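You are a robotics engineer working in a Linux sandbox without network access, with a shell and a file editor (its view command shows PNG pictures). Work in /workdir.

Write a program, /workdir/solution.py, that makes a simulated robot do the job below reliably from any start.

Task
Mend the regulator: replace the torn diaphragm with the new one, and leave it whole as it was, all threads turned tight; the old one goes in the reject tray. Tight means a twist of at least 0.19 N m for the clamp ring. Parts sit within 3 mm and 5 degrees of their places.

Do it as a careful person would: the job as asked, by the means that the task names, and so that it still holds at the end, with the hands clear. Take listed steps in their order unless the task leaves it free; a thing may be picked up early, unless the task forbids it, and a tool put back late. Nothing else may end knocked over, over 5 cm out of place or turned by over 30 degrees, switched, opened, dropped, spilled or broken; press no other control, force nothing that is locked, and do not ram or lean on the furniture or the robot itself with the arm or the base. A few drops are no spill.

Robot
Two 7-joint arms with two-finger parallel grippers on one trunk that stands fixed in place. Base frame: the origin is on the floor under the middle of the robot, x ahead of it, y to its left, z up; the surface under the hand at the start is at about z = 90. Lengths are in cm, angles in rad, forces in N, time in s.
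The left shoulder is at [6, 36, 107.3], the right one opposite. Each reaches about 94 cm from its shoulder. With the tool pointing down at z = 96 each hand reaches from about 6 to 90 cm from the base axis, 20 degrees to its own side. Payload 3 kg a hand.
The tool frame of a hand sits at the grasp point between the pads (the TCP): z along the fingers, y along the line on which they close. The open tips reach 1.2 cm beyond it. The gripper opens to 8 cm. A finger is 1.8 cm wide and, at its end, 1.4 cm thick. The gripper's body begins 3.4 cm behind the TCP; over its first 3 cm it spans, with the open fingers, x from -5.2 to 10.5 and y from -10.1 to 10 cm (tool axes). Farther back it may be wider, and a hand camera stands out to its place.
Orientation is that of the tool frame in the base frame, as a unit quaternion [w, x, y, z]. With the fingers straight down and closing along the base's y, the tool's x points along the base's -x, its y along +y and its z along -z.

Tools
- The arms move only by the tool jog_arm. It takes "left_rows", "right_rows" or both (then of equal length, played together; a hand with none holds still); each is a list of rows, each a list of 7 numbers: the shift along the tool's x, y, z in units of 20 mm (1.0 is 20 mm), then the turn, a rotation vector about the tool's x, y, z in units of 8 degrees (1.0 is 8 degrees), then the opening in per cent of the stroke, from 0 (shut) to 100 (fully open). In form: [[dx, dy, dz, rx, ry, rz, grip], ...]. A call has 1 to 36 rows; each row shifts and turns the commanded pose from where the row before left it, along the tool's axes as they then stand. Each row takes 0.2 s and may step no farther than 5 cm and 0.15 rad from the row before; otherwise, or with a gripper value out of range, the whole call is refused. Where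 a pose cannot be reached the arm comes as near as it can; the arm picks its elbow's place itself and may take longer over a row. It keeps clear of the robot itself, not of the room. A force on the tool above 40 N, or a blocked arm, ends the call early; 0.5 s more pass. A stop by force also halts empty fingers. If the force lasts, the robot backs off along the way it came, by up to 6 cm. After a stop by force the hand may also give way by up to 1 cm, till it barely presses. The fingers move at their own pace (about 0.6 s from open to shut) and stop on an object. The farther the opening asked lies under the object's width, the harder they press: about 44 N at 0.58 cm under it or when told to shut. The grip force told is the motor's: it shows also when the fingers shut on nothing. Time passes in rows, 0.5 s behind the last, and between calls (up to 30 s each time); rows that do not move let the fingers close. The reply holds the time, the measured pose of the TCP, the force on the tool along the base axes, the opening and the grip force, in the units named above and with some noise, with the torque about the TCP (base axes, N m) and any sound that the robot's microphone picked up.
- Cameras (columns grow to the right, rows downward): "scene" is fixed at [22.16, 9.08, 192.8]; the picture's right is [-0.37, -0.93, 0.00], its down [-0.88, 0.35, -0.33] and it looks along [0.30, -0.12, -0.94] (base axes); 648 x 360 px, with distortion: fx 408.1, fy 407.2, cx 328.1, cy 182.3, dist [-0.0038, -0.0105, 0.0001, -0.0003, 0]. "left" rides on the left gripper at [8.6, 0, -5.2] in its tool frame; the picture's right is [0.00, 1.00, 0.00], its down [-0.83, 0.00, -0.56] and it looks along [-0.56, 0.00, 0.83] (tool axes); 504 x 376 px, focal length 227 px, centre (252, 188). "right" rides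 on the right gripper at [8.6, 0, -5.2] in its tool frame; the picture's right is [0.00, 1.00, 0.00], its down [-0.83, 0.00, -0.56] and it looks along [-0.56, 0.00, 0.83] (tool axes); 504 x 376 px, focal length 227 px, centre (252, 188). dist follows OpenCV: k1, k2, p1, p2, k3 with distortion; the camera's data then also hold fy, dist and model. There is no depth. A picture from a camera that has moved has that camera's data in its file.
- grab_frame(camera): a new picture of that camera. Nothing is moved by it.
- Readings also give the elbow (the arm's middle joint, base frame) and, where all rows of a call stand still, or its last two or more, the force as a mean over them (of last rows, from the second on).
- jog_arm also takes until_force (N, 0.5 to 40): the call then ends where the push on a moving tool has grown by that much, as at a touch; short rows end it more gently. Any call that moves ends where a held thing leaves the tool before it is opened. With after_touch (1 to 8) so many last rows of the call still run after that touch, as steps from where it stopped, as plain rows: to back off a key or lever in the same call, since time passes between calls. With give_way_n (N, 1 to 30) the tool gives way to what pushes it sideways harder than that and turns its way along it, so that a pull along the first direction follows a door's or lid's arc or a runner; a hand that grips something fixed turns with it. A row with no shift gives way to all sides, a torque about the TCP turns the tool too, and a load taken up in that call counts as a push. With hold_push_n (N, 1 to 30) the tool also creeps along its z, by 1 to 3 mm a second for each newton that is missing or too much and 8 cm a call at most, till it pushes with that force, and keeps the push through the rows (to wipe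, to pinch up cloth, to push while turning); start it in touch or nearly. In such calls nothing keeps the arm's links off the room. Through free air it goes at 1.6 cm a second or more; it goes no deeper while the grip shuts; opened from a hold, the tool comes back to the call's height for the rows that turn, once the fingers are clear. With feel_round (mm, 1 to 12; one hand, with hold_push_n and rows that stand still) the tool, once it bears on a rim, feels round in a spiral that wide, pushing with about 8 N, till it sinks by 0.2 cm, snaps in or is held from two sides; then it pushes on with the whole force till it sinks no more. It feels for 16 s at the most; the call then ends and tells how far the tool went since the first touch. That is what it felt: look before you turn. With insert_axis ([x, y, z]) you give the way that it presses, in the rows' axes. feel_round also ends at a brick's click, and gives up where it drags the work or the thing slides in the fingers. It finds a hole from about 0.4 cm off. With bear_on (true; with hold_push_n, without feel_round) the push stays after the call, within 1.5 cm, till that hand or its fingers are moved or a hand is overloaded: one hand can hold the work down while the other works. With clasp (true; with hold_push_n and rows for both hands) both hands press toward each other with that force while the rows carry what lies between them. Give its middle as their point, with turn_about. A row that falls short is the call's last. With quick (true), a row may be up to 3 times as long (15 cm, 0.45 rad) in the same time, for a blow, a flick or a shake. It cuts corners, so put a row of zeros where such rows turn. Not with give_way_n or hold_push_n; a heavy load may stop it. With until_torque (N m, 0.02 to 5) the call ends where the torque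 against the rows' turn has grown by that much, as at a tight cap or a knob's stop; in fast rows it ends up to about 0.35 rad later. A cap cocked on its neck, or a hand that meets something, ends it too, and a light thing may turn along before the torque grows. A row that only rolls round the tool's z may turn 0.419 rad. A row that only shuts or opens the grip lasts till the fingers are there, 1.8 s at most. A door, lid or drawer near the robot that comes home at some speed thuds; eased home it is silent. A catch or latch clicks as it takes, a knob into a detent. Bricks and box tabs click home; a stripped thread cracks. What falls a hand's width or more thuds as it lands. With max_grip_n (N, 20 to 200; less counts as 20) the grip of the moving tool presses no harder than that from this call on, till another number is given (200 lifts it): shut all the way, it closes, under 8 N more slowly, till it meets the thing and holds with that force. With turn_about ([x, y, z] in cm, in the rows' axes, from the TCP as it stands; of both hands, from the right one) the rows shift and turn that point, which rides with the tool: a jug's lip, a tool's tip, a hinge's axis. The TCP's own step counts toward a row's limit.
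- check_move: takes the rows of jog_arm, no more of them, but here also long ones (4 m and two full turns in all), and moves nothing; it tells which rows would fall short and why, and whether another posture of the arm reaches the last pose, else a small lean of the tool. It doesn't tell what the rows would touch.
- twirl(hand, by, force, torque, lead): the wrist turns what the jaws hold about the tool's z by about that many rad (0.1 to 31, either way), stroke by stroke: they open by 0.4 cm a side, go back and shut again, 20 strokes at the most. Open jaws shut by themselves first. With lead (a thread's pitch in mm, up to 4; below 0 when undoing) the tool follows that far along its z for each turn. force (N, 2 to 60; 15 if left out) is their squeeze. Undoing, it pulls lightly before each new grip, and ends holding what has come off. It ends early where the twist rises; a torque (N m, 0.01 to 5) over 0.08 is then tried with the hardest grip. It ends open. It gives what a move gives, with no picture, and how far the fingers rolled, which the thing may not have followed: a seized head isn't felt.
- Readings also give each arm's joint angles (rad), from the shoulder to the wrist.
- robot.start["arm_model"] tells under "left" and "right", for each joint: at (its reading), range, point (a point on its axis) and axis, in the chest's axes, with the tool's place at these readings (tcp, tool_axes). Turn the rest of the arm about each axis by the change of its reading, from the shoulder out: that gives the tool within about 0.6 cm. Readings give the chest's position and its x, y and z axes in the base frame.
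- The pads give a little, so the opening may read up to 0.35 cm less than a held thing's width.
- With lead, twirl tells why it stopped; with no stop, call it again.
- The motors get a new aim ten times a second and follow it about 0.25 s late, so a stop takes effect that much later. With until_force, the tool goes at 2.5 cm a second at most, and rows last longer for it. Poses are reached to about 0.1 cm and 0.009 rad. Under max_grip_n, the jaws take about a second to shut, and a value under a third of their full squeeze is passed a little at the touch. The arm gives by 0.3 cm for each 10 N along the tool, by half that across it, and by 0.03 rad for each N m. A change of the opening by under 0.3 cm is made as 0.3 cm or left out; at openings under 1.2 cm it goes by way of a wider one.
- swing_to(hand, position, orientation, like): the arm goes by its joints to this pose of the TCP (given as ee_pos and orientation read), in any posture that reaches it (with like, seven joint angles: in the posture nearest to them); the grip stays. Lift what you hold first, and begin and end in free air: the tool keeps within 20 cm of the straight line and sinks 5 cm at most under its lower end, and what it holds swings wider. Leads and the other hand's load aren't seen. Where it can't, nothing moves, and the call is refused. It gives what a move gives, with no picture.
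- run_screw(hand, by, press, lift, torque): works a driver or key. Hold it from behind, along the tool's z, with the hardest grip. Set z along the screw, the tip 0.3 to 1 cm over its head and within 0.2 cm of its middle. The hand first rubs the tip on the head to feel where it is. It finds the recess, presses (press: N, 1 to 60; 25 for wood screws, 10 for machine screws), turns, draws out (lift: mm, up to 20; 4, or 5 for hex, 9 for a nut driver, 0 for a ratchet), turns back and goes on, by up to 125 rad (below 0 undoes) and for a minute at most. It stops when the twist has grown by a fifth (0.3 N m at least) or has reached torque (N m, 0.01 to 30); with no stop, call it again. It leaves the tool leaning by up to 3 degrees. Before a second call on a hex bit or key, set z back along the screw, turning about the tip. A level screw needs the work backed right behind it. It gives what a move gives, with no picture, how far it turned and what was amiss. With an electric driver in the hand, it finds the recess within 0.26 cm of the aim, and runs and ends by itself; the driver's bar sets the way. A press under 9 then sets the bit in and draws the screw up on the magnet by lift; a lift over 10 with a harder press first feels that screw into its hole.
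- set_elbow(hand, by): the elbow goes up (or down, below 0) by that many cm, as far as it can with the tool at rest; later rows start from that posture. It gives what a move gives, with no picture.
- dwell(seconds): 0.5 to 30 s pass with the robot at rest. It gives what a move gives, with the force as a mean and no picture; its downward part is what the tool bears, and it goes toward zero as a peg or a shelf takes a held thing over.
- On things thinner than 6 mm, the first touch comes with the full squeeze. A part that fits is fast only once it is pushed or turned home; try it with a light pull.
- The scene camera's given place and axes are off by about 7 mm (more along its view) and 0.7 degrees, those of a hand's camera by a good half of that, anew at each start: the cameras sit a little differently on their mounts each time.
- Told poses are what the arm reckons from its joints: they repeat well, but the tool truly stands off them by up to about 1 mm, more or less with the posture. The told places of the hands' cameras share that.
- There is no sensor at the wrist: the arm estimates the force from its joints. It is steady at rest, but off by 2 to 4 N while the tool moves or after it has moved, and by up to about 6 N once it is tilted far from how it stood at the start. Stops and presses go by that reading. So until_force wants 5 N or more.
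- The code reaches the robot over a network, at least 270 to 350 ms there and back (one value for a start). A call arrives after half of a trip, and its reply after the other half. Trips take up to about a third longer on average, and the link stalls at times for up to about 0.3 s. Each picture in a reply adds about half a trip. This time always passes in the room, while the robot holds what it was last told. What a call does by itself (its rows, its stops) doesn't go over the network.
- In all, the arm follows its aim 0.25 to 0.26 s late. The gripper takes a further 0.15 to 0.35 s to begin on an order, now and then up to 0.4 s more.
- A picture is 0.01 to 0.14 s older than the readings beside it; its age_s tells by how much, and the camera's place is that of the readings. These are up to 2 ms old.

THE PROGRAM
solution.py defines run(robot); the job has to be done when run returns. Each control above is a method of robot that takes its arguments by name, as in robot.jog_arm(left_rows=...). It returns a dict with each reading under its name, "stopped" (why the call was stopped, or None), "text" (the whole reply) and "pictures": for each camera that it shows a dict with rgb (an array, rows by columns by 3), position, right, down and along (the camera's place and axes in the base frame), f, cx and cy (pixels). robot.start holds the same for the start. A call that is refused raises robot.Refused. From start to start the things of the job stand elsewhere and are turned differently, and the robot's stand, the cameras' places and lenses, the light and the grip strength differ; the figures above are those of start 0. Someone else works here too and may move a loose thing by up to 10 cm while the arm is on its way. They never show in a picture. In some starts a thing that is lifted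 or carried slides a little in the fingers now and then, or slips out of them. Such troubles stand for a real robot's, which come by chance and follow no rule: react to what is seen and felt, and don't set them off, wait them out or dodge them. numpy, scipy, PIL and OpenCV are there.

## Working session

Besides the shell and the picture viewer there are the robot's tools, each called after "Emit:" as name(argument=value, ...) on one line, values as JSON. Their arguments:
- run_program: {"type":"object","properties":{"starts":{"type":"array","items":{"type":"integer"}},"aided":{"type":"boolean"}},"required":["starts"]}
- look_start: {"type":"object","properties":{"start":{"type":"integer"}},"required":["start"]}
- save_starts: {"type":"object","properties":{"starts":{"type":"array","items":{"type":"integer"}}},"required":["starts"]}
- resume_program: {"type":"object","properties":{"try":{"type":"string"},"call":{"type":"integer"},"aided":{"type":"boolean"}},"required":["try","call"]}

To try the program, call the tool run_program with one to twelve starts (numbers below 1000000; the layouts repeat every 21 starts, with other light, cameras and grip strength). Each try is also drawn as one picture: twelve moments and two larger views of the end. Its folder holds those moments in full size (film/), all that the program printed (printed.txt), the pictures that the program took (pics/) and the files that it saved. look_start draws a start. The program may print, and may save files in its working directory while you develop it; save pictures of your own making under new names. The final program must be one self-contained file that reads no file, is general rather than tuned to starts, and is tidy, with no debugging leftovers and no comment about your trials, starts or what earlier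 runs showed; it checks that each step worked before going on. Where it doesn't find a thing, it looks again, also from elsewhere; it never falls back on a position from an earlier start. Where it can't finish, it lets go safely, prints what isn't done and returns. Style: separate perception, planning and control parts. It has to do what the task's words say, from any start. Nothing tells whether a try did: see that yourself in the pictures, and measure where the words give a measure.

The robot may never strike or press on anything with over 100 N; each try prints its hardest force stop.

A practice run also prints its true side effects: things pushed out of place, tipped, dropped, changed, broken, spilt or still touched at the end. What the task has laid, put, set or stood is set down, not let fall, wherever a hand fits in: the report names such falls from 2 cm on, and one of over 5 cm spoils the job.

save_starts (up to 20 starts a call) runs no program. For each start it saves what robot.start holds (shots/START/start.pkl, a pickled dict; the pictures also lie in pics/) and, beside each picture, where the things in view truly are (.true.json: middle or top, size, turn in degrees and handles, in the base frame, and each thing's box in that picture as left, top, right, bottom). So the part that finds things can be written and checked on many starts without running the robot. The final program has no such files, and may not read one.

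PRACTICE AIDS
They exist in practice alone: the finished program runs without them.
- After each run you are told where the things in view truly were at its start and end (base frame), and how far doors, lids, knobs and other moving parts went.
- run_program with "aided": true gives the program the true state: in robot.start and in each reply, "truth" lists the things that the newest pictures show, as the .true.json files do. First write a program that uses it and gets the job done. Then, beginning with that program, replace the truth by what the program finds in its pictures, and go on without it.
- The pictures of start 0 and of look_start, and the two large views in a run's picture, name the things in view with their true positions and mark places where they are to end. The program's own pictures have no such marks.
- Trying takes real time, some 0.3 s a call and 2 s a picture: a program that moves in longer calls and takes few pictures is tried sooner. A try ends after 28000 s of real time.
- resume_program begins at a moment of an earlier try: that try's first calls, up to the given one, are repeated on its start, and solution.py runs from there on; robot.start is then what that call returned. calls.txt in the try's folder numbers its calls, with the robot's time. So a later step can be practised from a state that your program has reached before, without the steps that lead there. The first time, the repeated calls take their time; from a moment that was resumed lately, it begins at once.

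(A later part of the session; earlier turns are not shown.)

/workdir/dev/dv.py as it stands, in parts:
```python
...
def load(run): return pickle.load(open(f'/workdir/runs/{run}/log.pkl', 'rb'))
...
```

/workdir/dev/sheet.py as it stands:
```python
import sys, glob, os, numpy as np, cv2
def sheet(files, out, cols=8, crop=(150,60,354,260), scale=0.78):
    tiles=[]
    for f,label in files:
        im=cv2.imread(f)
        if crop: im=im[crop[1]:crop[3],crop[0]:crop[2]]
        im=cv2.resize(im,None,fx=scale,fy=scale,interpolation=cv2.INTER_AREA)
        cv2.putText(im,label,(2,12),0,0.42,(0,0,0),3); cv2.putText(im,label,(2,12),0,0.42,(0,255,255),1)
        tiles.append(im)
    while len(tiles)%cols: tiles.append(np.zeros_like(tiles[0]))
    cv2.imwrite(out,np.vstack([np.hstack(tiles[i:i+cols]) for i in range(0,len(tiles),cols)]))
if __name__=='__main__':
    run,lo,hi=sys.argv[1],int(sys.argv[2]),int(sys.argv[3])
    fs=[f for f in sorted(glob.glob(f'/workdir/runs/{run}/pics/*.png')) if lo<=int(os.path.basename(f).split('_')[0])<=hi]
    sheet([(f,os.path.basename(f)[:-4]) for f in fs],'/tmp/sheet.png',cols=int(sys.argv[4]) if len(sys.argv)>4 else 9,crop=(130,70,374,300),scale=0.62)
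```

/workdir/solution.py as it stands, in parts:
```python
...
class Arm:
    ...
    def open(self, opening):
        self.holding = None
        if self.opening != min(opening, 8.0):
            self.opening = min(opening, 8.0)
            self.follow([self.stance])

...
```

View /tmp/sheet_a.png

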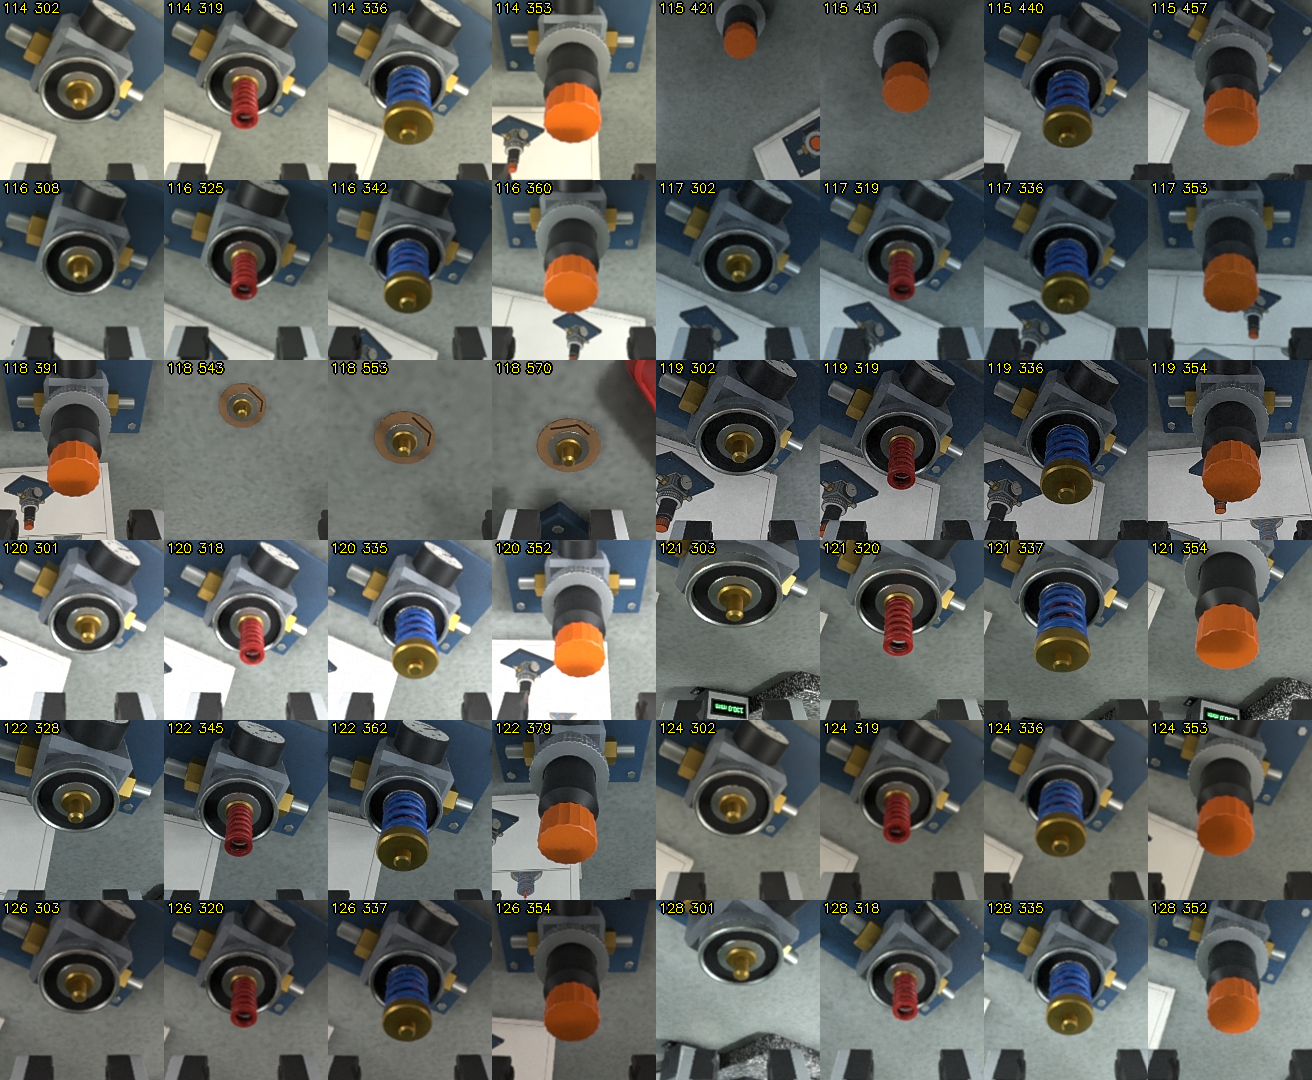

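View /tmp/sheet_115.png

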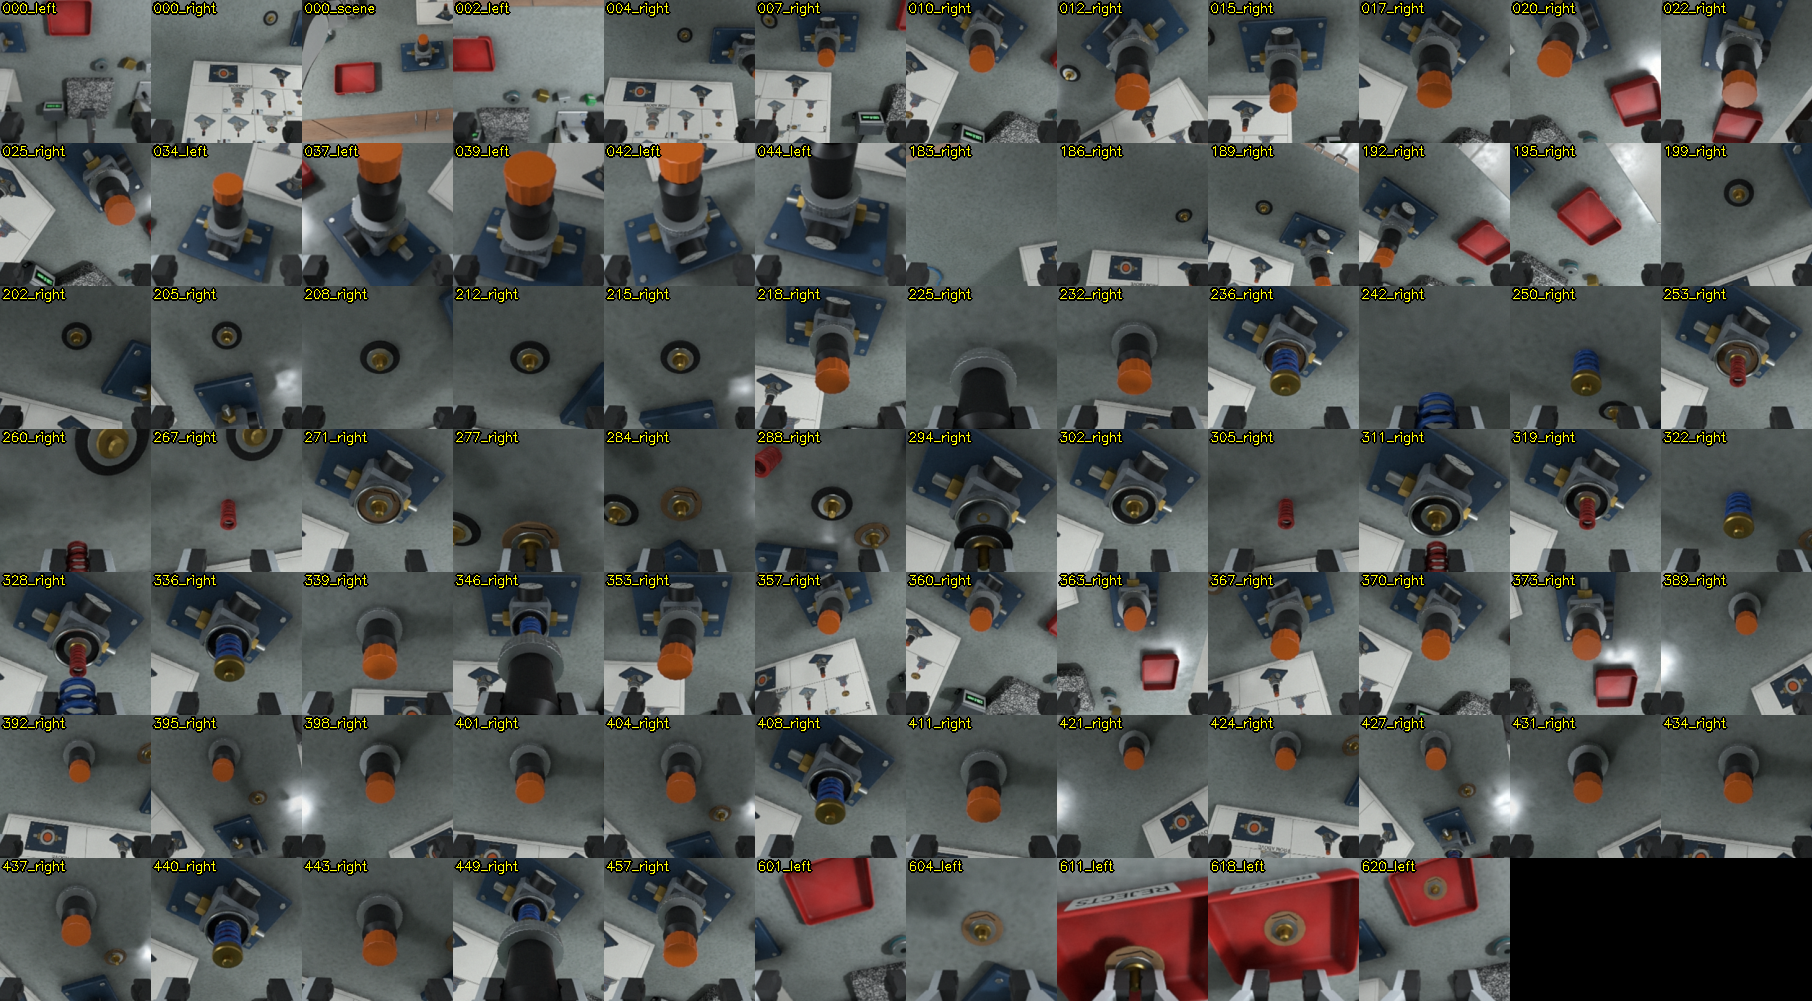

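View /tmp/sheet_118.png

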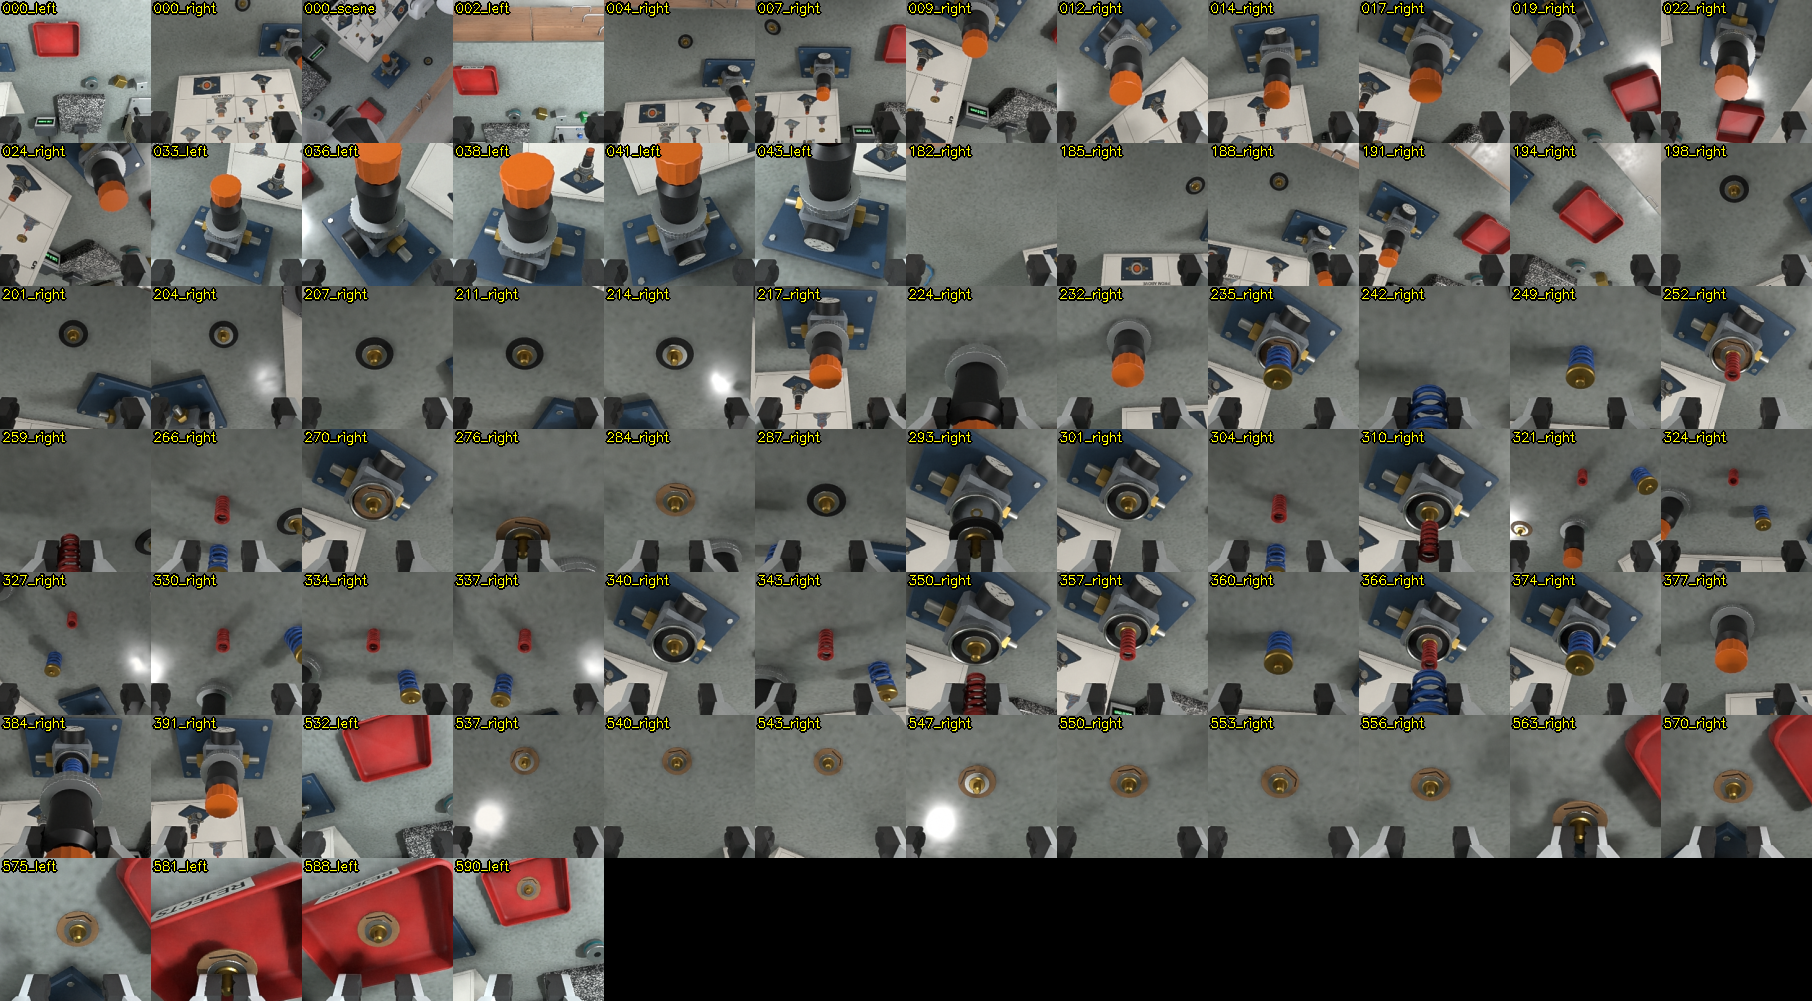

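```bash
cd /workdir; sed -n 338,358p runs/046_start115/calls.txt | cut -c1-260; ls runs/046_start115; python -c "import ast;ast.parse(open('solution.py').read());print('parses')"; grep -n -i "start [0-9]\|trial\|debug\|earlier run" solution.py
```

```text
338 694.5 s check_move
339 698.1 s jog_arm
340 698.5 s grab_frame
341 699.0 s check_move
342 702.5 s jog_arm
343 702.8 s grab_frame
344 703.4 s check_move
345 706.8 s jog_arm
346 707.2 s grab_frame
347 708.0 s check_move
348 713.1 s jog_arm
349 713.4 s grab_frame
350 714.0 s check_move
351 717.4 s jog_arm
352 717.8 s grab_frame
353 718.4 s check_move
354 721.9 s jog_arm
355 722.2 s grab_frame
356 724.2 s jog_arm
357 727.9 s jog_arm
358 728.3 s grab_frame
calls.txt
film
film.png
pics
printed.txt
solution.py
parses
405:        def misses(trial):
406:            placed = {i: (view, pose.foot, frame_of(pose)) for i, (view, _, pose) in enumerate(arrange(trial))}
```

```bash
cd /workdir; cat runs/046_start115/pics/346_right.json | head -40; echo; grep -n "slipped out" -B14 -A4 solution.py | head -90; awk '$1>=318 && $1<=341' runs/046_start115/calls.txt; cd dev; python - <<'E'
from sheet import *
sheet([(f'/workdir/runs/046_start115/pics/{i}_right.png',str(i)) for i in (346,353,408,457)],'/tmp/sheet.png',cols=4,crop=(110,40,394,340),scale=1.3)
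E
```

```text
{"position": [51.29, -3.02, 115.47], "right": [0.002, 1.0, 0.0013], "down": [0.828, -0.0025, 0.5607], "along": [0.5607, -0.0, -0.828], "f": 227.1, "cx": 252.0, "cy": 188.0, "age_s": 0.028}
1140-        return not verdict or max(map(int, re.findall(r"\d+", verdict[1]))) <= len(way) // 2
1141-
1142-    def follow(self, stances, **options):
1143-        """Go through the stances; tells whether a touch ended the move early."""
1144-        for first in range(0, len(stances), 36):
1145-            rows, self.aim = self.rows(stances[first:first + 36])
1146-            self.reply = self.robot.jog_arm(**rows, **options)
1147-            self.stance = stances[first:first + 36][-1]
1148-            stop = self.reply["stopped"]
1149-            short = np.linalg.norm(self.position - self.stance.position) > 1.0
1150-            if stop or short:
1151-                self.settle(stances[first:first + 36])
1152-            if self.holding and (self.width < self.holding - 0.4 or "left the tool" in (stop or "")):
1153-                self.holding = None
1154:                raise Setback("the part slipped out of the jaws")
1155-            if stop and "until_force" in options:
1156-                return True
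1157-            self.knocks += bool(stop)
1158-            if self.knocks > 2:
318 651.9 s jog_arm
319 652.2 s grab_frame
320 652.8 s check_move
321 656.2 s jog_arm
322 656.6 s grab_frame
323 657.2 s check_move
324 660.6 s jog_arm
325 661.0 s grab_frame
326 664.4 s check_move
327 668.5 s jog_arm
328 670.1 s jog_arm
329 673.2 s jog_arm
330 675.2 s jog_arm
331 678.6 s jog_arm
332 679.3 s check_move
333 685.1 s jog_arm
334 689.5 s jog_arm
335 691.1 s jog_arm
336 692.8 s jog_arm
337 694.1 s jog_arm
338 694.5 s check_move
339 698.1 s jog_arm
340 698.5 s grab_frame
341 699.0 s check_move
```

View /tmp/sheet.png

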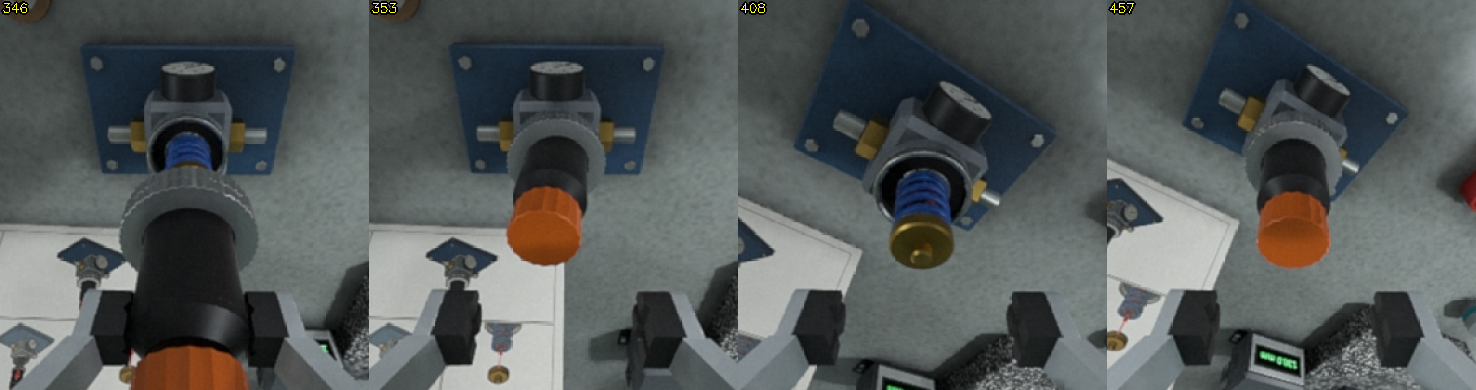

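```bash
cd /workdir; sed -n 1385,1740p solution.py
```

```text
            corners = self.route(plan.start)
            if self.arm.can_reach(corners + [plan.take]):
                self.arm.move(*corners)
                self.layout.lose(part)
                self.take(part, plan.pose, plan.take, plan.widths, (plan.take.raised(0.8), plan.start))
                self.lay_down(plan.put_tilt)
                return
        raise Beyond(f"the {part.name} is out of reach")

    def attempt(self, part, goals, arrived):
        """One go at moving the part to one of the goals; tells whether it is then seen where arrived(pose) holds."""
        layout, side, pose = self.layout, self.arm.side, self.layout.poses[part]
        plan = plan_carry(layout, side, part, goals)
        if plan is None:
            if pose.tilt < LEANING and arrived(pose):
                return True
            if pose.tilt < LEANING and reaching_hands(part, pose.foot) == {OTHER[side]}:
                raise Beyond(f"the {part.name} is out of reach")
            self.rescue(part)
            return False
        self.arm.open(part.width + 3.0)
        if not self.observe(part, plan.take_azimuth, plan.tilt):
            return False
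        pose = layout.poses[part]
        if arrived(pose):
            return True
        stance = grasp(part, pose.foot, plan.take_azimuth, plan.tilt)
        lift = part.lead if layout.over_cup(pose.foot) else 2.0
        self.take(part, pose, stance, (part.width, part.width), [stance.raised(lift)])
        self.put(plan.foot, plan.put_azimuth, plan.tilt)
        return self.observe(part, plan.put_azimuth, plan.tilt) and arrived(layout.poses[part])


class Ring:
    """Turns the clamp ring with the left hand, from the side, stroke by stroke."""

    WIDTH = 6.0
    PITCH = 0.15
    TIGHT_HEIGHT = BENCH + 8.8      # of the grasp point
    TURN_PER_TORQUE = 1.72          # degrees by which the arm gives for each N m
    TIGHT = 0.21                    # N m, a little more than the task asks for
    SQUEEZE = 30.0                  # N, so that the jaws slip on the tight ring and do not strip its thread
    SIDE_POSTURE = [0.44, 0.4, 0.41, 1.96, -1.57, 1.06, -0.94]
    TOP_POSTURE = [0.134, -0.312, 0.115, 1.737, 0.035, 1.717, 0.248]

    def __init__(self, arm, layout):
        self.arm, self.layout = arm, layout
        self.axis = None        # the regulator's axis as this arm finds it
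        self.undone = 0.0       # degrees from tight
        self.engaged = False    # whether the arm is in its sideways posture
        # The azimuths between which the hand swings about the axis.
        self.first = -20.0
        self.last = next((end for end in range(50, 20, -5) if within_reach("left", self.stance(end, 3.0, 7.0))), 20)

    def stance(self, azimuth, up=0.0, back=0.0):
        """The hand pointing along the azimuth at the ring, 25 degrees down, its camera on top."""
        height = self.TIGHT_HEIGHT + self.PITCH * self.undone / 360 + up
        stance = Stance(at_height(self.layout.axis if self.axis is None else self.axis, height), azimuth + 180.0, -65.0)
        return stance.at(stance.position - 0.34 * stance.rotation[:, 2] - back * heading(azimuth))

    def sweep(self, to):
        start = self.arm.stance.azimuth - 180.0
        count = int(np.ceil(abs(to - start) / 6.0)) + 1
        self.arm.follow([self.stance(azimuth) for azimuth in np.linspace(start, to, count + 1)[1:]])

    def enter(self):
        arm, axis = self.arm, self.layout.axis
        arm.open(7.6)
        arm.move(Stance(axis + [-15.0, 18.0, 35.0]))
        arm.swing(Stance(axis + [-8.0, -3.0, 24.0], 200.0, -65.0), self.SIDE_POSTURE)
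        self.engaged = True
        arm.move(self.stance(20, 8.0, 8.5))
        if self.axis is None:
            looks = ((20, 8.0, 8.5), (self.last, 3.0, 7.0), (15, 3.0, 5.0), (self.first, 3.0, 7.0), (15, 0.5, 8.0))
            self.axis = arm.calibrate([self.stance(*look) for look in looks], self.layout.seat(BONNET))
        arm.move(self.stance(15, 0.5, 8.0))
        arm.move(self.stance(15), step=1.5)

    def leave(self):
        arm, axis = self.arm, self.layout.axis
        arm.open(7.6)
        if np.linalg.norm((arm.position - axis)[:2]) < 2.0:
            self.sweep(20)
        arm.move(self.stance(20, 0.5, 8.0), step=1.5)
        arm.move(arm.stance.at(axis + [-10.0, -4.0, 26.0]))
        arm.swing(Stance(axis + [-15.0, 25.0, 35.0]), self.TOP_POSTURE)
        self.engaged = False

    def grip(self, azimuth, squeeze):
        self.arm.open(7.4)
        self.sweep(azimuth)
        self.arm.shut(squeeze)
        if abs(self.arm.width - self.WIDTH) > 0.5:
            raise Unfinished("the clamp ring is not where it should be")

    def comes_up(self):
        """Pull lightly on the held ring and ease it back; tells whether it rises."""
        arm, azimuth = self.arm, self.arm.stance.azimuth - 180.0
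        height, force = arm.position[2], arm.reading("force")[2]
        arm.follow([self.stance(azimuth, up) for up in (0.25, 0.5, 0.5, 0.5)])
        free = arm.position[2] - height > 0.3 and arm.reading("force")[2] - force > -7.0
        arm.follow([self.stance(azimuth, up) for up in np.linspace(0.5, 0.0, 9 if free else 3)[1:]])
        return free

    @contextmanager
    def stroke(self):
        """Give up a stroke in which the arm is stopped; the next one grips the ring anew."""
        try:
            yield
        except Setback as setback:
            print(f"Gripping the ring anew: {setback}.")

    def unscrew(self):
        free = 0
        for _ in range(40):
            with self.stroke():
                self.grip(self.first, FULL_SQUEEZE)
                self.undone += 0.0 if free else self.last - self.first
                self.sweep(self.last)
                free = free + 1 if self.comes_up() else 0
            if free == 2:
                return
        raise Unfinished("the clamp ring does not come off")

    def twist(self):
        """The twist against tightening, by the arm's torque reading and by how far it gives, with their offsets."""
        give = bearing(self.arm.rotation[:, 2]) - (self.arm.stance.azimuth - 180.0)
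        return (self.arm.reading("ft_torque")[2] + give / self.TURN_PER_TORQUE) / 2

    def screw_down(self):
        """Turn the ring until its twist has surely risen enough over that of the empty hand and the running thread."""
        checks, twists = np.linspace(self.last, self.first, 5)[1:], []
        self.arm.open(7.4)
        for _ in range(2):
            self.sweep(self.last)
            for azimuth in checks:
                self.sweep(azimuth)
                twists.append(self.twist())
        for _ in range(int((self.undone + 800) / (self.last - self.first))):
            del twists[len(twists) - len(twists) % len(checks):]
            with self.stroke():
                self.grip(self.last, self.SQUEEZE if self.undone > -200 else FULL_SQUEEZE)
                for azimuth in checks:
                    self.sweep(azimuth)
                    self.undone -= (self.last - self.first) / len(checks)
                    twists.append(self.twist())
                    if sure_rise(np.array(twists), len(checks)) > self.TIGHT:
                        return
        raise Unfinished("the clamp ring does not get tight")

    def undo(self):
        self.enter()
        self.unscrew()
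        self.leave()

    def tighten(self):
        """Screw the ring down; if it binds long before it is as far down as it was, undo it and begin again."""
        self.enter()
        for _ in range(3):
            self.screw_down()
            if self.undone < 250:
                self.leave()
                return
            self.unscrew()
        raise Unfinished("the clamp ring binds before it is home")


# ======================================================================================
# The job
# ======================================================================================

ATTEMPTS = 16


class Job:
    def __init__(self, robot):
        self.left, self.right = Arm(robot, "left"), Arm(robot, "right")
        self.layout = self.ring = None
        self.handlers = {}

    def steps(self):
        """The steps in their order: name, method and whether the later ones depend on it."""
        return [("finding the regulator", self.survey, True),
                ("undoing the clamp ring", self.undo_ring, True),
                ("taking the regulator apart", self.dismantle, True),
                ("fitting the new diaphragm and the other parts", self.assemble, True),
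                ("tightening the clamp ring", self.tighten_ring, False),
                ("putting the torn diaphragm in the reject tray", self.discard, False)]

    def survey(self):
        """Look over the bench from more and more places until the fixed things are found."""
        self.left.move(REST["left"])
        views = [self.left.look()]
        foot = tray = leaflet = None
        for count, stance in enumerate(first_looks()):
            self.right.move(stance)
            views.insert(0, self.right.look())
            foot, tray = find_knob(views), find_tray(views)
            if count and foot is not None:
                leaflet = find_leaflet(views, at_height(foot, BENCH))
            if tray and leaflet:
                break
        else:
            raise Unfinished("the regulator, the tray or the leaflet is nowhere to be seen")
        axis = self.right.calibrate(knob_looks(foot), foot)
        for view in views[:-1]:
            view.remount(self.right.mount)
        self.layout = layout = Layout(find_base(views[:-1], axis), tray, find_leaflet(views, axis) or leaflet, views)
        self.handlers = {arm.side: Handler(arm, layout) for arm in (self.left, self.right)}
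        self.ring = Ring(self.left, layout)
        self.find_new(views[:-1])
        self.rest("right")

    def find_new(self, views):
        layout = self.layout
        sighting = best_of(find_standing(view, NEW, layout.axis, 60.0) for view in views)
        if sighting and sighting.likeness > 0.5 and layout.may_hide(NEW, sighting.pose.foot):
            layout.note(NEW, sighting.pose)
        else:
            layout.lose(NEW)
            self.find_lost("right")

    def rest(self, side):
        self.handlers[side].travel(REST[side])

    def find_lost(self, side):
        """Seek whatever is lost, with the other hand too if this one does not see it."""
        for part in (BONNET, WIDE, PLATE, THIN, TORN, NEW):
            for _ in range(2):
                if part in self.layout.lost and not self.handlers[side].search(part):
                    with self.stepping_in(side) as helper:
                        self.handlers[helper].search(part)
            if part in self.layout.lost:
                raise Unfinished(f"the {part.name} is nowhere to be seen")

    @contextmanager
    def stepping_in(self, side):
        """Let the other hand work in the place of this one for a while."""
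        self.rest(side)
        try:
            yield OTHER[side]
        finally:
            self.rest(OTHER[side])

    def bring(self, side, part, goals, arrived, recheck=None, alone=False):
        """Move the part to one of goals() until it is seen at a pose that arrived(pose) accepts.

        After a mishap, recheck() is called once the part is out of the regulator's way.
        """
        layout, handler, disturbed = self.layout, self.handlers[side], False
        for _ in range(ATTEMPTS):
            try:
                self.find_lost(side)
                if recheck and disturbed and not layout.over_cup(layout.poses[part].foot):
                    recheck()
                    disturbed = False
                if handler.attempt(part, goals(), arrived):
                    return
                disturbed = True
            except Setback as setback:
                print(f"Trying again: {setback}.")
                handler.recover()
                disturbed = True
            except Beyond:
                if alone:
                    raise
                with self.stepping_in(side) as helper:
                    layout.lose(part)
                    self.bring(helper, part, lambda: parking_spots(layout, part, shared=True),
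                               lambda pose: reaching_hands(part, pose.foot) == BOTH, alone=True)
        raise Unfinished(f"the {part.name} would not go where it belongs")

    def undo_ring(self):
        self.ring.undo()
        self.rest("left")

    def dismantle(self):
        """Look over the bench anew, then set the parts down on it."""
        layout = self.layout
        layout.views = self.handlers["right"].look_from(looks_along(layout, "right", 0)[::-1])
        self.find_new(layout.views)
        for part in (BONNET, WIDE, PLATE, THIN, TORN):
            if part is not PLATE or not layout.capped:
                self.bring("right", part, partial(waiting_spots, layout, part), lambda pose: pose.foot[2] < BENCH + 0.3)

    def fit(self, part):
        """Put the part into its seat, centred on the one that guides it."""
        layout = self.layout
        under, guide = {NEW: (None, None), THIN: (NEW, NEW), WIDE: (THIN, NEW),
                        PLATE: (WIDE, WIDE), BONNET: (WIDE, None)}[part]

        def goals():
            return [(0.0, at_height(layout.poses[guide].foot if guide else layout.axis, BENCH + part.seat))]

        self.bring("right", part, goals, lambda pose: np.linalg.norm(pose.foot - layout.seat(part)) < 0.3,
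                   recheck=under and (lambda: self.fit(under)))
        if part is WIDE and not layout.capped:
            self.fit(PLATE)

    def assemble(self):
        for part in (NEW, THIN, WIDE, BONNET):
            self.fit(part)
        self.rest("right")

    def tighten_ring(self):
        self.ring.tighten()

    def tray_floor(self):
        """Look at the tray again, as it may have been moved, and give the middle of its floor."""
        layout, handler = self.layout, self.handlers["left"]
        for swing in (0, -40, 40):
            stance = viewpoint(layout, "left", layout.tray.centre, 22.0, swing)
            if stance:
                handler.travel(stance)
                tray = find_tray([self.left.look()])
                if tray:
                    layout.tray = tray
                    return tray.centre + TRAY_FLOOR * UP
        raise Unfinished("the reject tray is nowhere to be seen")

    def discard(self):
        layout = self.layout
        for _ in range(3):
            floor = self.tray_floor()
            if layout.in_tray(layout.poses[TORN].foot):
                self.rest("left")
                return
            self.bring("left", TORN, lambda: [(0.0, floor)], lambda pose: layout.in_tray(pose.foot))
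        raise Unfinished("the torn diaphragm is not in the tray")

    def stand_down(self):
        """Let go of whatever is held and take the hands away."""
        for side, handler in self.handlers.items():
            try:
                if side == "left" and self.ring.engaged:
                    self.ring.leave()
                if handler.part:
                    handler.recover()
                self.rest(side)
            except Exception as reason:
                print(f"The {side} hand could not get clear: {reason}.")


def run(robot):
    job = Job(robot)
    left_to_do = [name for name, _, _ in job.steps()]
    for name, step, needed in job.steps():
        try:
            step()
            left_to_do.remove(name)
        except Exception as reason:     # whatever it is, the hands have to let go and get clear
            print(f"Stopped while {name}: {reason}.")
            job.stand_down()
            if needed:
                break
    print("Not done: " + "; ".join(left_to_do) + "." if left_to_do else "The regulator is mended.")
```

```bash
cd /workdir; awk '$1>=290 && $1<=404' runs/046_start115/calls.txt | paste - - - | column -t; for i in 346 353 357 373 389 404 408 411 421 437 440 443 449 457; do echo -n "$i "; python -c "import json;print(json.load(open('runs/046_start115/pics/${i}_right.json'))['position'])"; done
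```

```text
346 [51.29, -3.02, 115.47]
353 [51.35, -3.04, 115.47]
357 [51.99, 0.45, 124.38]
373 [59.16, -12.18, 118.63]
389 [46.02, -22.93, 116.96]
404 [49.3, -36.39, 110.58]
408 [52.23, -7.4, 111.2]
411 [44.6, -30.11, 107.72]
421 [46.97, -22.42, 118.75]
437 [49.15, -36.44, 110.58]
440 [52.25, -7.47, 111.12]
443 [45.51, -33.07, 107.61]
449 [52.23, -7.37, 115.34]
457 [52.2, -7.42, 115.46]bash: column: command not found
```

```bash
cd /workdir; awk '$1>=286 && $1<=404' runs/046_start115/calls.txt | paste - - - - ; sed -n 1240,1384p solution.py; ls runs/046_start115/film
```

```text
286 588.0 s jog_arm	287 589.4 s jog_arm	288 591.1 s jog_arm	289 593.1 s jog_arm
290 593.5 s grab_frame	291 595.2 s jog_arm	292 599.6 s jog_arm	293 600.0 s grab_frame
294 601.6 s jog_arm	295 605.7 s jog_arm	296 607.7 s jog_arm	297 609.5 s jog_arm
298 616.0 s jog_arm	299 616.3 s grab_frame	300 618.0 s jog_arm	301 619.2 s jog_arm
302 626.6 s jog_arm	303 628.1 s jog_arm	304 629.8 s jog_arm	305 631.8 s jog_arm
306 632.2 s grab_frame	307 633.8 s jog_arm	308 634.2 s check_move	309 636.9 s jog_arm
310 637.2 s grab_frame	311 637.8 s check_move	312 641.2 s jog_arm	313 641.6 s grab_frame
314 642.1 s check_move	315 645.6 s jog_arm	316 646.0 s grab_frame	317 646.8 s check_move
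318 651.9 s jog_arm	319 652.2 s grab_frame	320 652.8 s check_move	321 656.2 s jog_arm
322 656.6 s grab_frame	323 657.2 s check_move	324 660.6 s jog_arm	325 661.0 s grab_frame
326 664.4 s check_move	327 668.5 s jog_arm	328 670.1 s jog_arm	329 673.2 s jog_arm
330 675.2 s jog_arm	331 678.6 s jog_arm	332 679.3 s check_move	333 685.1 s jog_arm
334 689.5 s jog_arm	335 691.1 s jog_arm	336 692.8 s jog_arm	337 694.1 s jog_arm
338 694.5 s check_move	339 698.1 s jog_arm	340 698.5 s grab_frame	341 699.0 s check_move
342 702.5 s jog_arm	343 702.8 s grab_frame	344 703.4 s check_move	345 706.8 s jog_arm
346 707.2 s grab_frame	347 708.0 s check_move	348 713.1 s jog_arm	349 713.4 s grab_frame
350 714.0 s check_move	351 717.4 s jog_arm	352 717.8 s grab_frame	353 718.4 s check_move
354 721.9 s jog_arm	355 722.2 s grab_frame	356 724.2 s jog_arm	357 727.9 s jog_arm
358 728.3 s grab_frame	359 730.0 s jog_arm	360 733.7 s jog_arm	361 734.0 s grab_frame
362 735.5 s jog_arm	363 739.5 s jog_arm	364 741.5 s jog_arm	365 743.9 s jog_arm
366 745.4 s jog_arm	367 747.6 s jog_arm	368 749.1 s jog_arm	369 749.4 s check_move
370 753.1 s jog_arm	371 753.5 s grab_frame	372 754.0 s check_move	373 757.5 s jog_arm
374 757.9 s grab_frame	375 758.4 s check_move	376 761.9 s jog_arm	377 762.2 s grab_frame
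378 763.0 s check_move	379 768.1 s jog_arm	380 768.4 s grab_frame	381 768.9 s check_move
382 772.4 s jog_arm	383 772.7 s grab_frame	384 773.3 s check_move	385 776.7 s jog_arm
386 777.2 s grab_frame	387 779.1 s jog_arm	388 782.7 s jog_arm	389 783.1 s grab_frame
390 784.6 s jog_arm	391 788.2 s jog_arm	392 788.6 s grab_frame	393 790.2 s jog_arm
394 794.3 s jog_arm	395 796.4 s jog_arm	396 798.3 s jog_arm	397 804.1 s jog_arm
398 804.5 s grab_frame	399 806.2 s jog_arm	400 807.4 s jog_arm	401 814.9 s jog_arm
402 816.8 s jog_arm	403 818.4 s jog_arm	404 820.5 s jog_arm	
        return views

    def observe(self, part, azimuth, tilt):
        """Look down at the part where it should stand; tells whether it does, and else finds where it is."""
        layout = self.layout
        due = layout.poses[part].foot
        hover, on_bench = Stance(due + part.hover * UP, azimuth, tilt), due[2] < BENCH + 1.0
        self.travel(hover)
        view = self.arm.look()
        sighting = best_of(find_standing(view, form, due, 11.0 if on_bench else 0.5) for form in forms(part))
        if sighting.likeness > 0.6 and (on_bench or np.linalg.norm(sighting.pose.foot - due) < 0.35):
            layout.note(part, sighting.pose, sighting.part is CAPPED)
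        else:
            layout.lose(part)
            if not self.search(part):
                return False
        there = np.linalg.norm(layout.poses[part].foot - due) < 0.35 and layout.poses[part].tilt < LEANING
        if there and self.arm.stance is not hover:
            self.travel(hover)
        return there

    def search(self, part):
        """Seek a lost part around its last place, then all along the bench; tells whether it was found."""
        layout, side, rejected = self.layout, self.arm.side, []

        def sought(views, near=None):
            def wanted(point):
                return (all(np.linalg.norm(point - other) > 1.5 for other in rejected)
                        and (near is None or np.linalg.norm(point - near) < 5.0) and layout.may_hide(part, point))
            return best_of(find_lying(views, form, wanted, partial(layout.bears, form)) for form in forms(part, True))

        self.arm.open(8.0)
        sweeps = [looks_along(layout, side, swing) for swing in (0, -55, 55)]
        for looks in [looks_around(layout.lost[part], 14.0)] + sweeps:
            views, rejected[:] = self.look_from(looks), []
            for _ in range(3):
                rough = sought(views)
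                if rough is None or rough.likeness < 0.45:
                    break
                point = rough.pose.point(part.key.middle)
                close = sought(self.look_from(looks_around(point, 8.0)), point)
                if close and close.likeness > 0.62:
                    layout.note(part, layout.at_rest(part, close.pose), close.part is CAPPED)
                    return True
                rejected.append(point)
        return False

    def take(self, part, pose, stance, widths, way_out):
        """Go straight to the stance, grip the part there and lift it along the way out."""
        arm = self.arm
        self.layout.failed.append(stance)
        arm.open(widths[1] + JAW_PLAY)
        if arm.move(stance, step=0.5, until_force=12):
            raise Setback(f"the fingers met something on their way to the {part.name}")
        arm.shut(part.squeeze)
        if not widths[0] - 0.35 < arm.width < widths[1] + 0.35:
            raise Setback(f"the jaws missed the {part.name}")
        arm.holding, self.part = arm.width, part
        self.hold = pose.to_tool(arm.position, arm.rotation)
        self.hold.foot[1] -= self.hold.point(part.height / 2)[1]
        if arm.move(*way_out, step=0.5, until_force=20):
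            self.part = None
            raise Setback(f"the {part.name} does not come off")
        self.layout.failed.pop()

    def check_hold(self):
        """Look at the held part and note how it now sits; tells whether it can still be put where it should go."""
        sighting = find_in_hand(self.arm.look(), self.layout.form(self.part), self.hold)
        if sighting.likeness < 0.4:
            return False
        slide = (sighting.pose.foot - self.hold.foot) @ self.hold.axis
        if abs(slide) > 0.6 or angle_between(sighting.pose.axis, self.hold.axis) > 5.0:
            self.hold = sighting.pose
            return False
        if slide < -0.2:
            self.hold = Pose(self.hold.point(slide), self.hold.axis)
        return True

    def held_pose(self):
        return self.hold.to_base(self.arm.position, self.arm.rotation)

    def release(self, pose):
        arm, part = self.arm, self.part
        self.layout.note(part, pose, self.layout.capped)
        self.part = None
        arm.open(arm.width + JAW_PLAY)
        arm.move(arm.stance.raised(3.0), step=1.0)

    def put(self, foot, azimuth, tilt):
        """Set the held part down, or into its seat, feeling for the way in where it meets an edge."""
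        arm, part, seat = self.arm, self.part, self.layout.over_cup(foot)
        stance, lead = Stance(foot, azimuth, tilt), part.lead if seat else 1.5
        stance = stance.at(foot - stance.rotation @ self.hold.foot)
        self.travel(stance.raised(lead + 1.0))
        if not self.check_hold():
            raise Setback(f"the {part.name} has shifted in the jaws")
        arm.move(stance.raised(lead), step=0.5)
        stance = stance.at(stance.position + 0.5 * at_height(foot - self.held_pose().foot, 0.0))
        offsets = [radius * heading(azimuth + spin) for radius in (0.14, 0.28) for spin in (0, 180, 60, 240, 120, 300)]
        for offset in [0.0] + (offsets if seat else []):
            goal = stance.at(stance.position + offset)
            arm.move(goal.at(at_height(goal.position, arm.stance.position[2])))
            arm.move(goal.raised(-0.15), step=0.2, until_force=9)
            if self.held_pose().foot[2] - foot[2] < (0.25 if seat else 0.6):
                self.release(Pose(foot))
                return
            arm.move(arm.stance.raised(0.6), step=0.5)
        if not seat:
            self.layout.shunned.append(shape_points(part, Pose(foot)))
        raise Setback(f"the {part.name} does not go down into its place")

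    def lay_down(self, tilt):
        """Lower the held part onto the bench with the tool at this tilt, or else as it is, and let go."""
        arm, part = self.arm, self.part
        stances = partial(set_down_stances, self.layout, arm.side, part, self.hold, held_azimuth=arm.stance.azimuth)
        for stance in chain(islice(stances(tilt), 25), islice(stances(arm.stance.tilt), 25)):
            corners = self.route(stance.raised(3.0))
            if arm.can_reach(corners + [stance]):
                arm.move(*corners, step=2.0)
                break
        else:
            stance = arm.stance.at(at_height(arm.position, BENCH + tips_below(arm.stance.tilt) + 0.2))
        arm.move(stance.raised(-0.1), step=0.2, until_force=7)
        self.release(self.held_pose())
        self.layout.lose(part)

    def recover(self):
        """After a setback: get clear, with empty jaws."""
        arm = self.arm
        with suppress(Setback):
            if self.part and arm.holding:
                arm.move(arm.stance.raised(1.0), step=0.5)
                self.lay_down(most_upright(self.part, self.hold)[0])
                return
        if self.part:
            self.layout.note(self.part, self.held_pose(), self.layout.capped)
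            self.layout.lose(self.part)
            self.part = None
        with suppress(Setback):
            arm.open(arm.width + JAW_PLAY)
            arm.move(arm.stance.raised(np.clip(BENCH + 13.0 - arm.position[2], 3.0, 10.0)), step=1.0)

    def rescue(self, part):
        """Take a part that has fallen over or stands in a tight spot, and set it down in the open."""
        for plan in islice(plan_rescues(self.layout, self.arm.side, part), 20):
00_0s.png
01_37s.png
02_76s.png
03_131s.png
04_187s.png
05_268s.png
06_380s.png
07_522s.png
08_690s.png
09_859s.png
10_1004s.png
11_1143s.png
```

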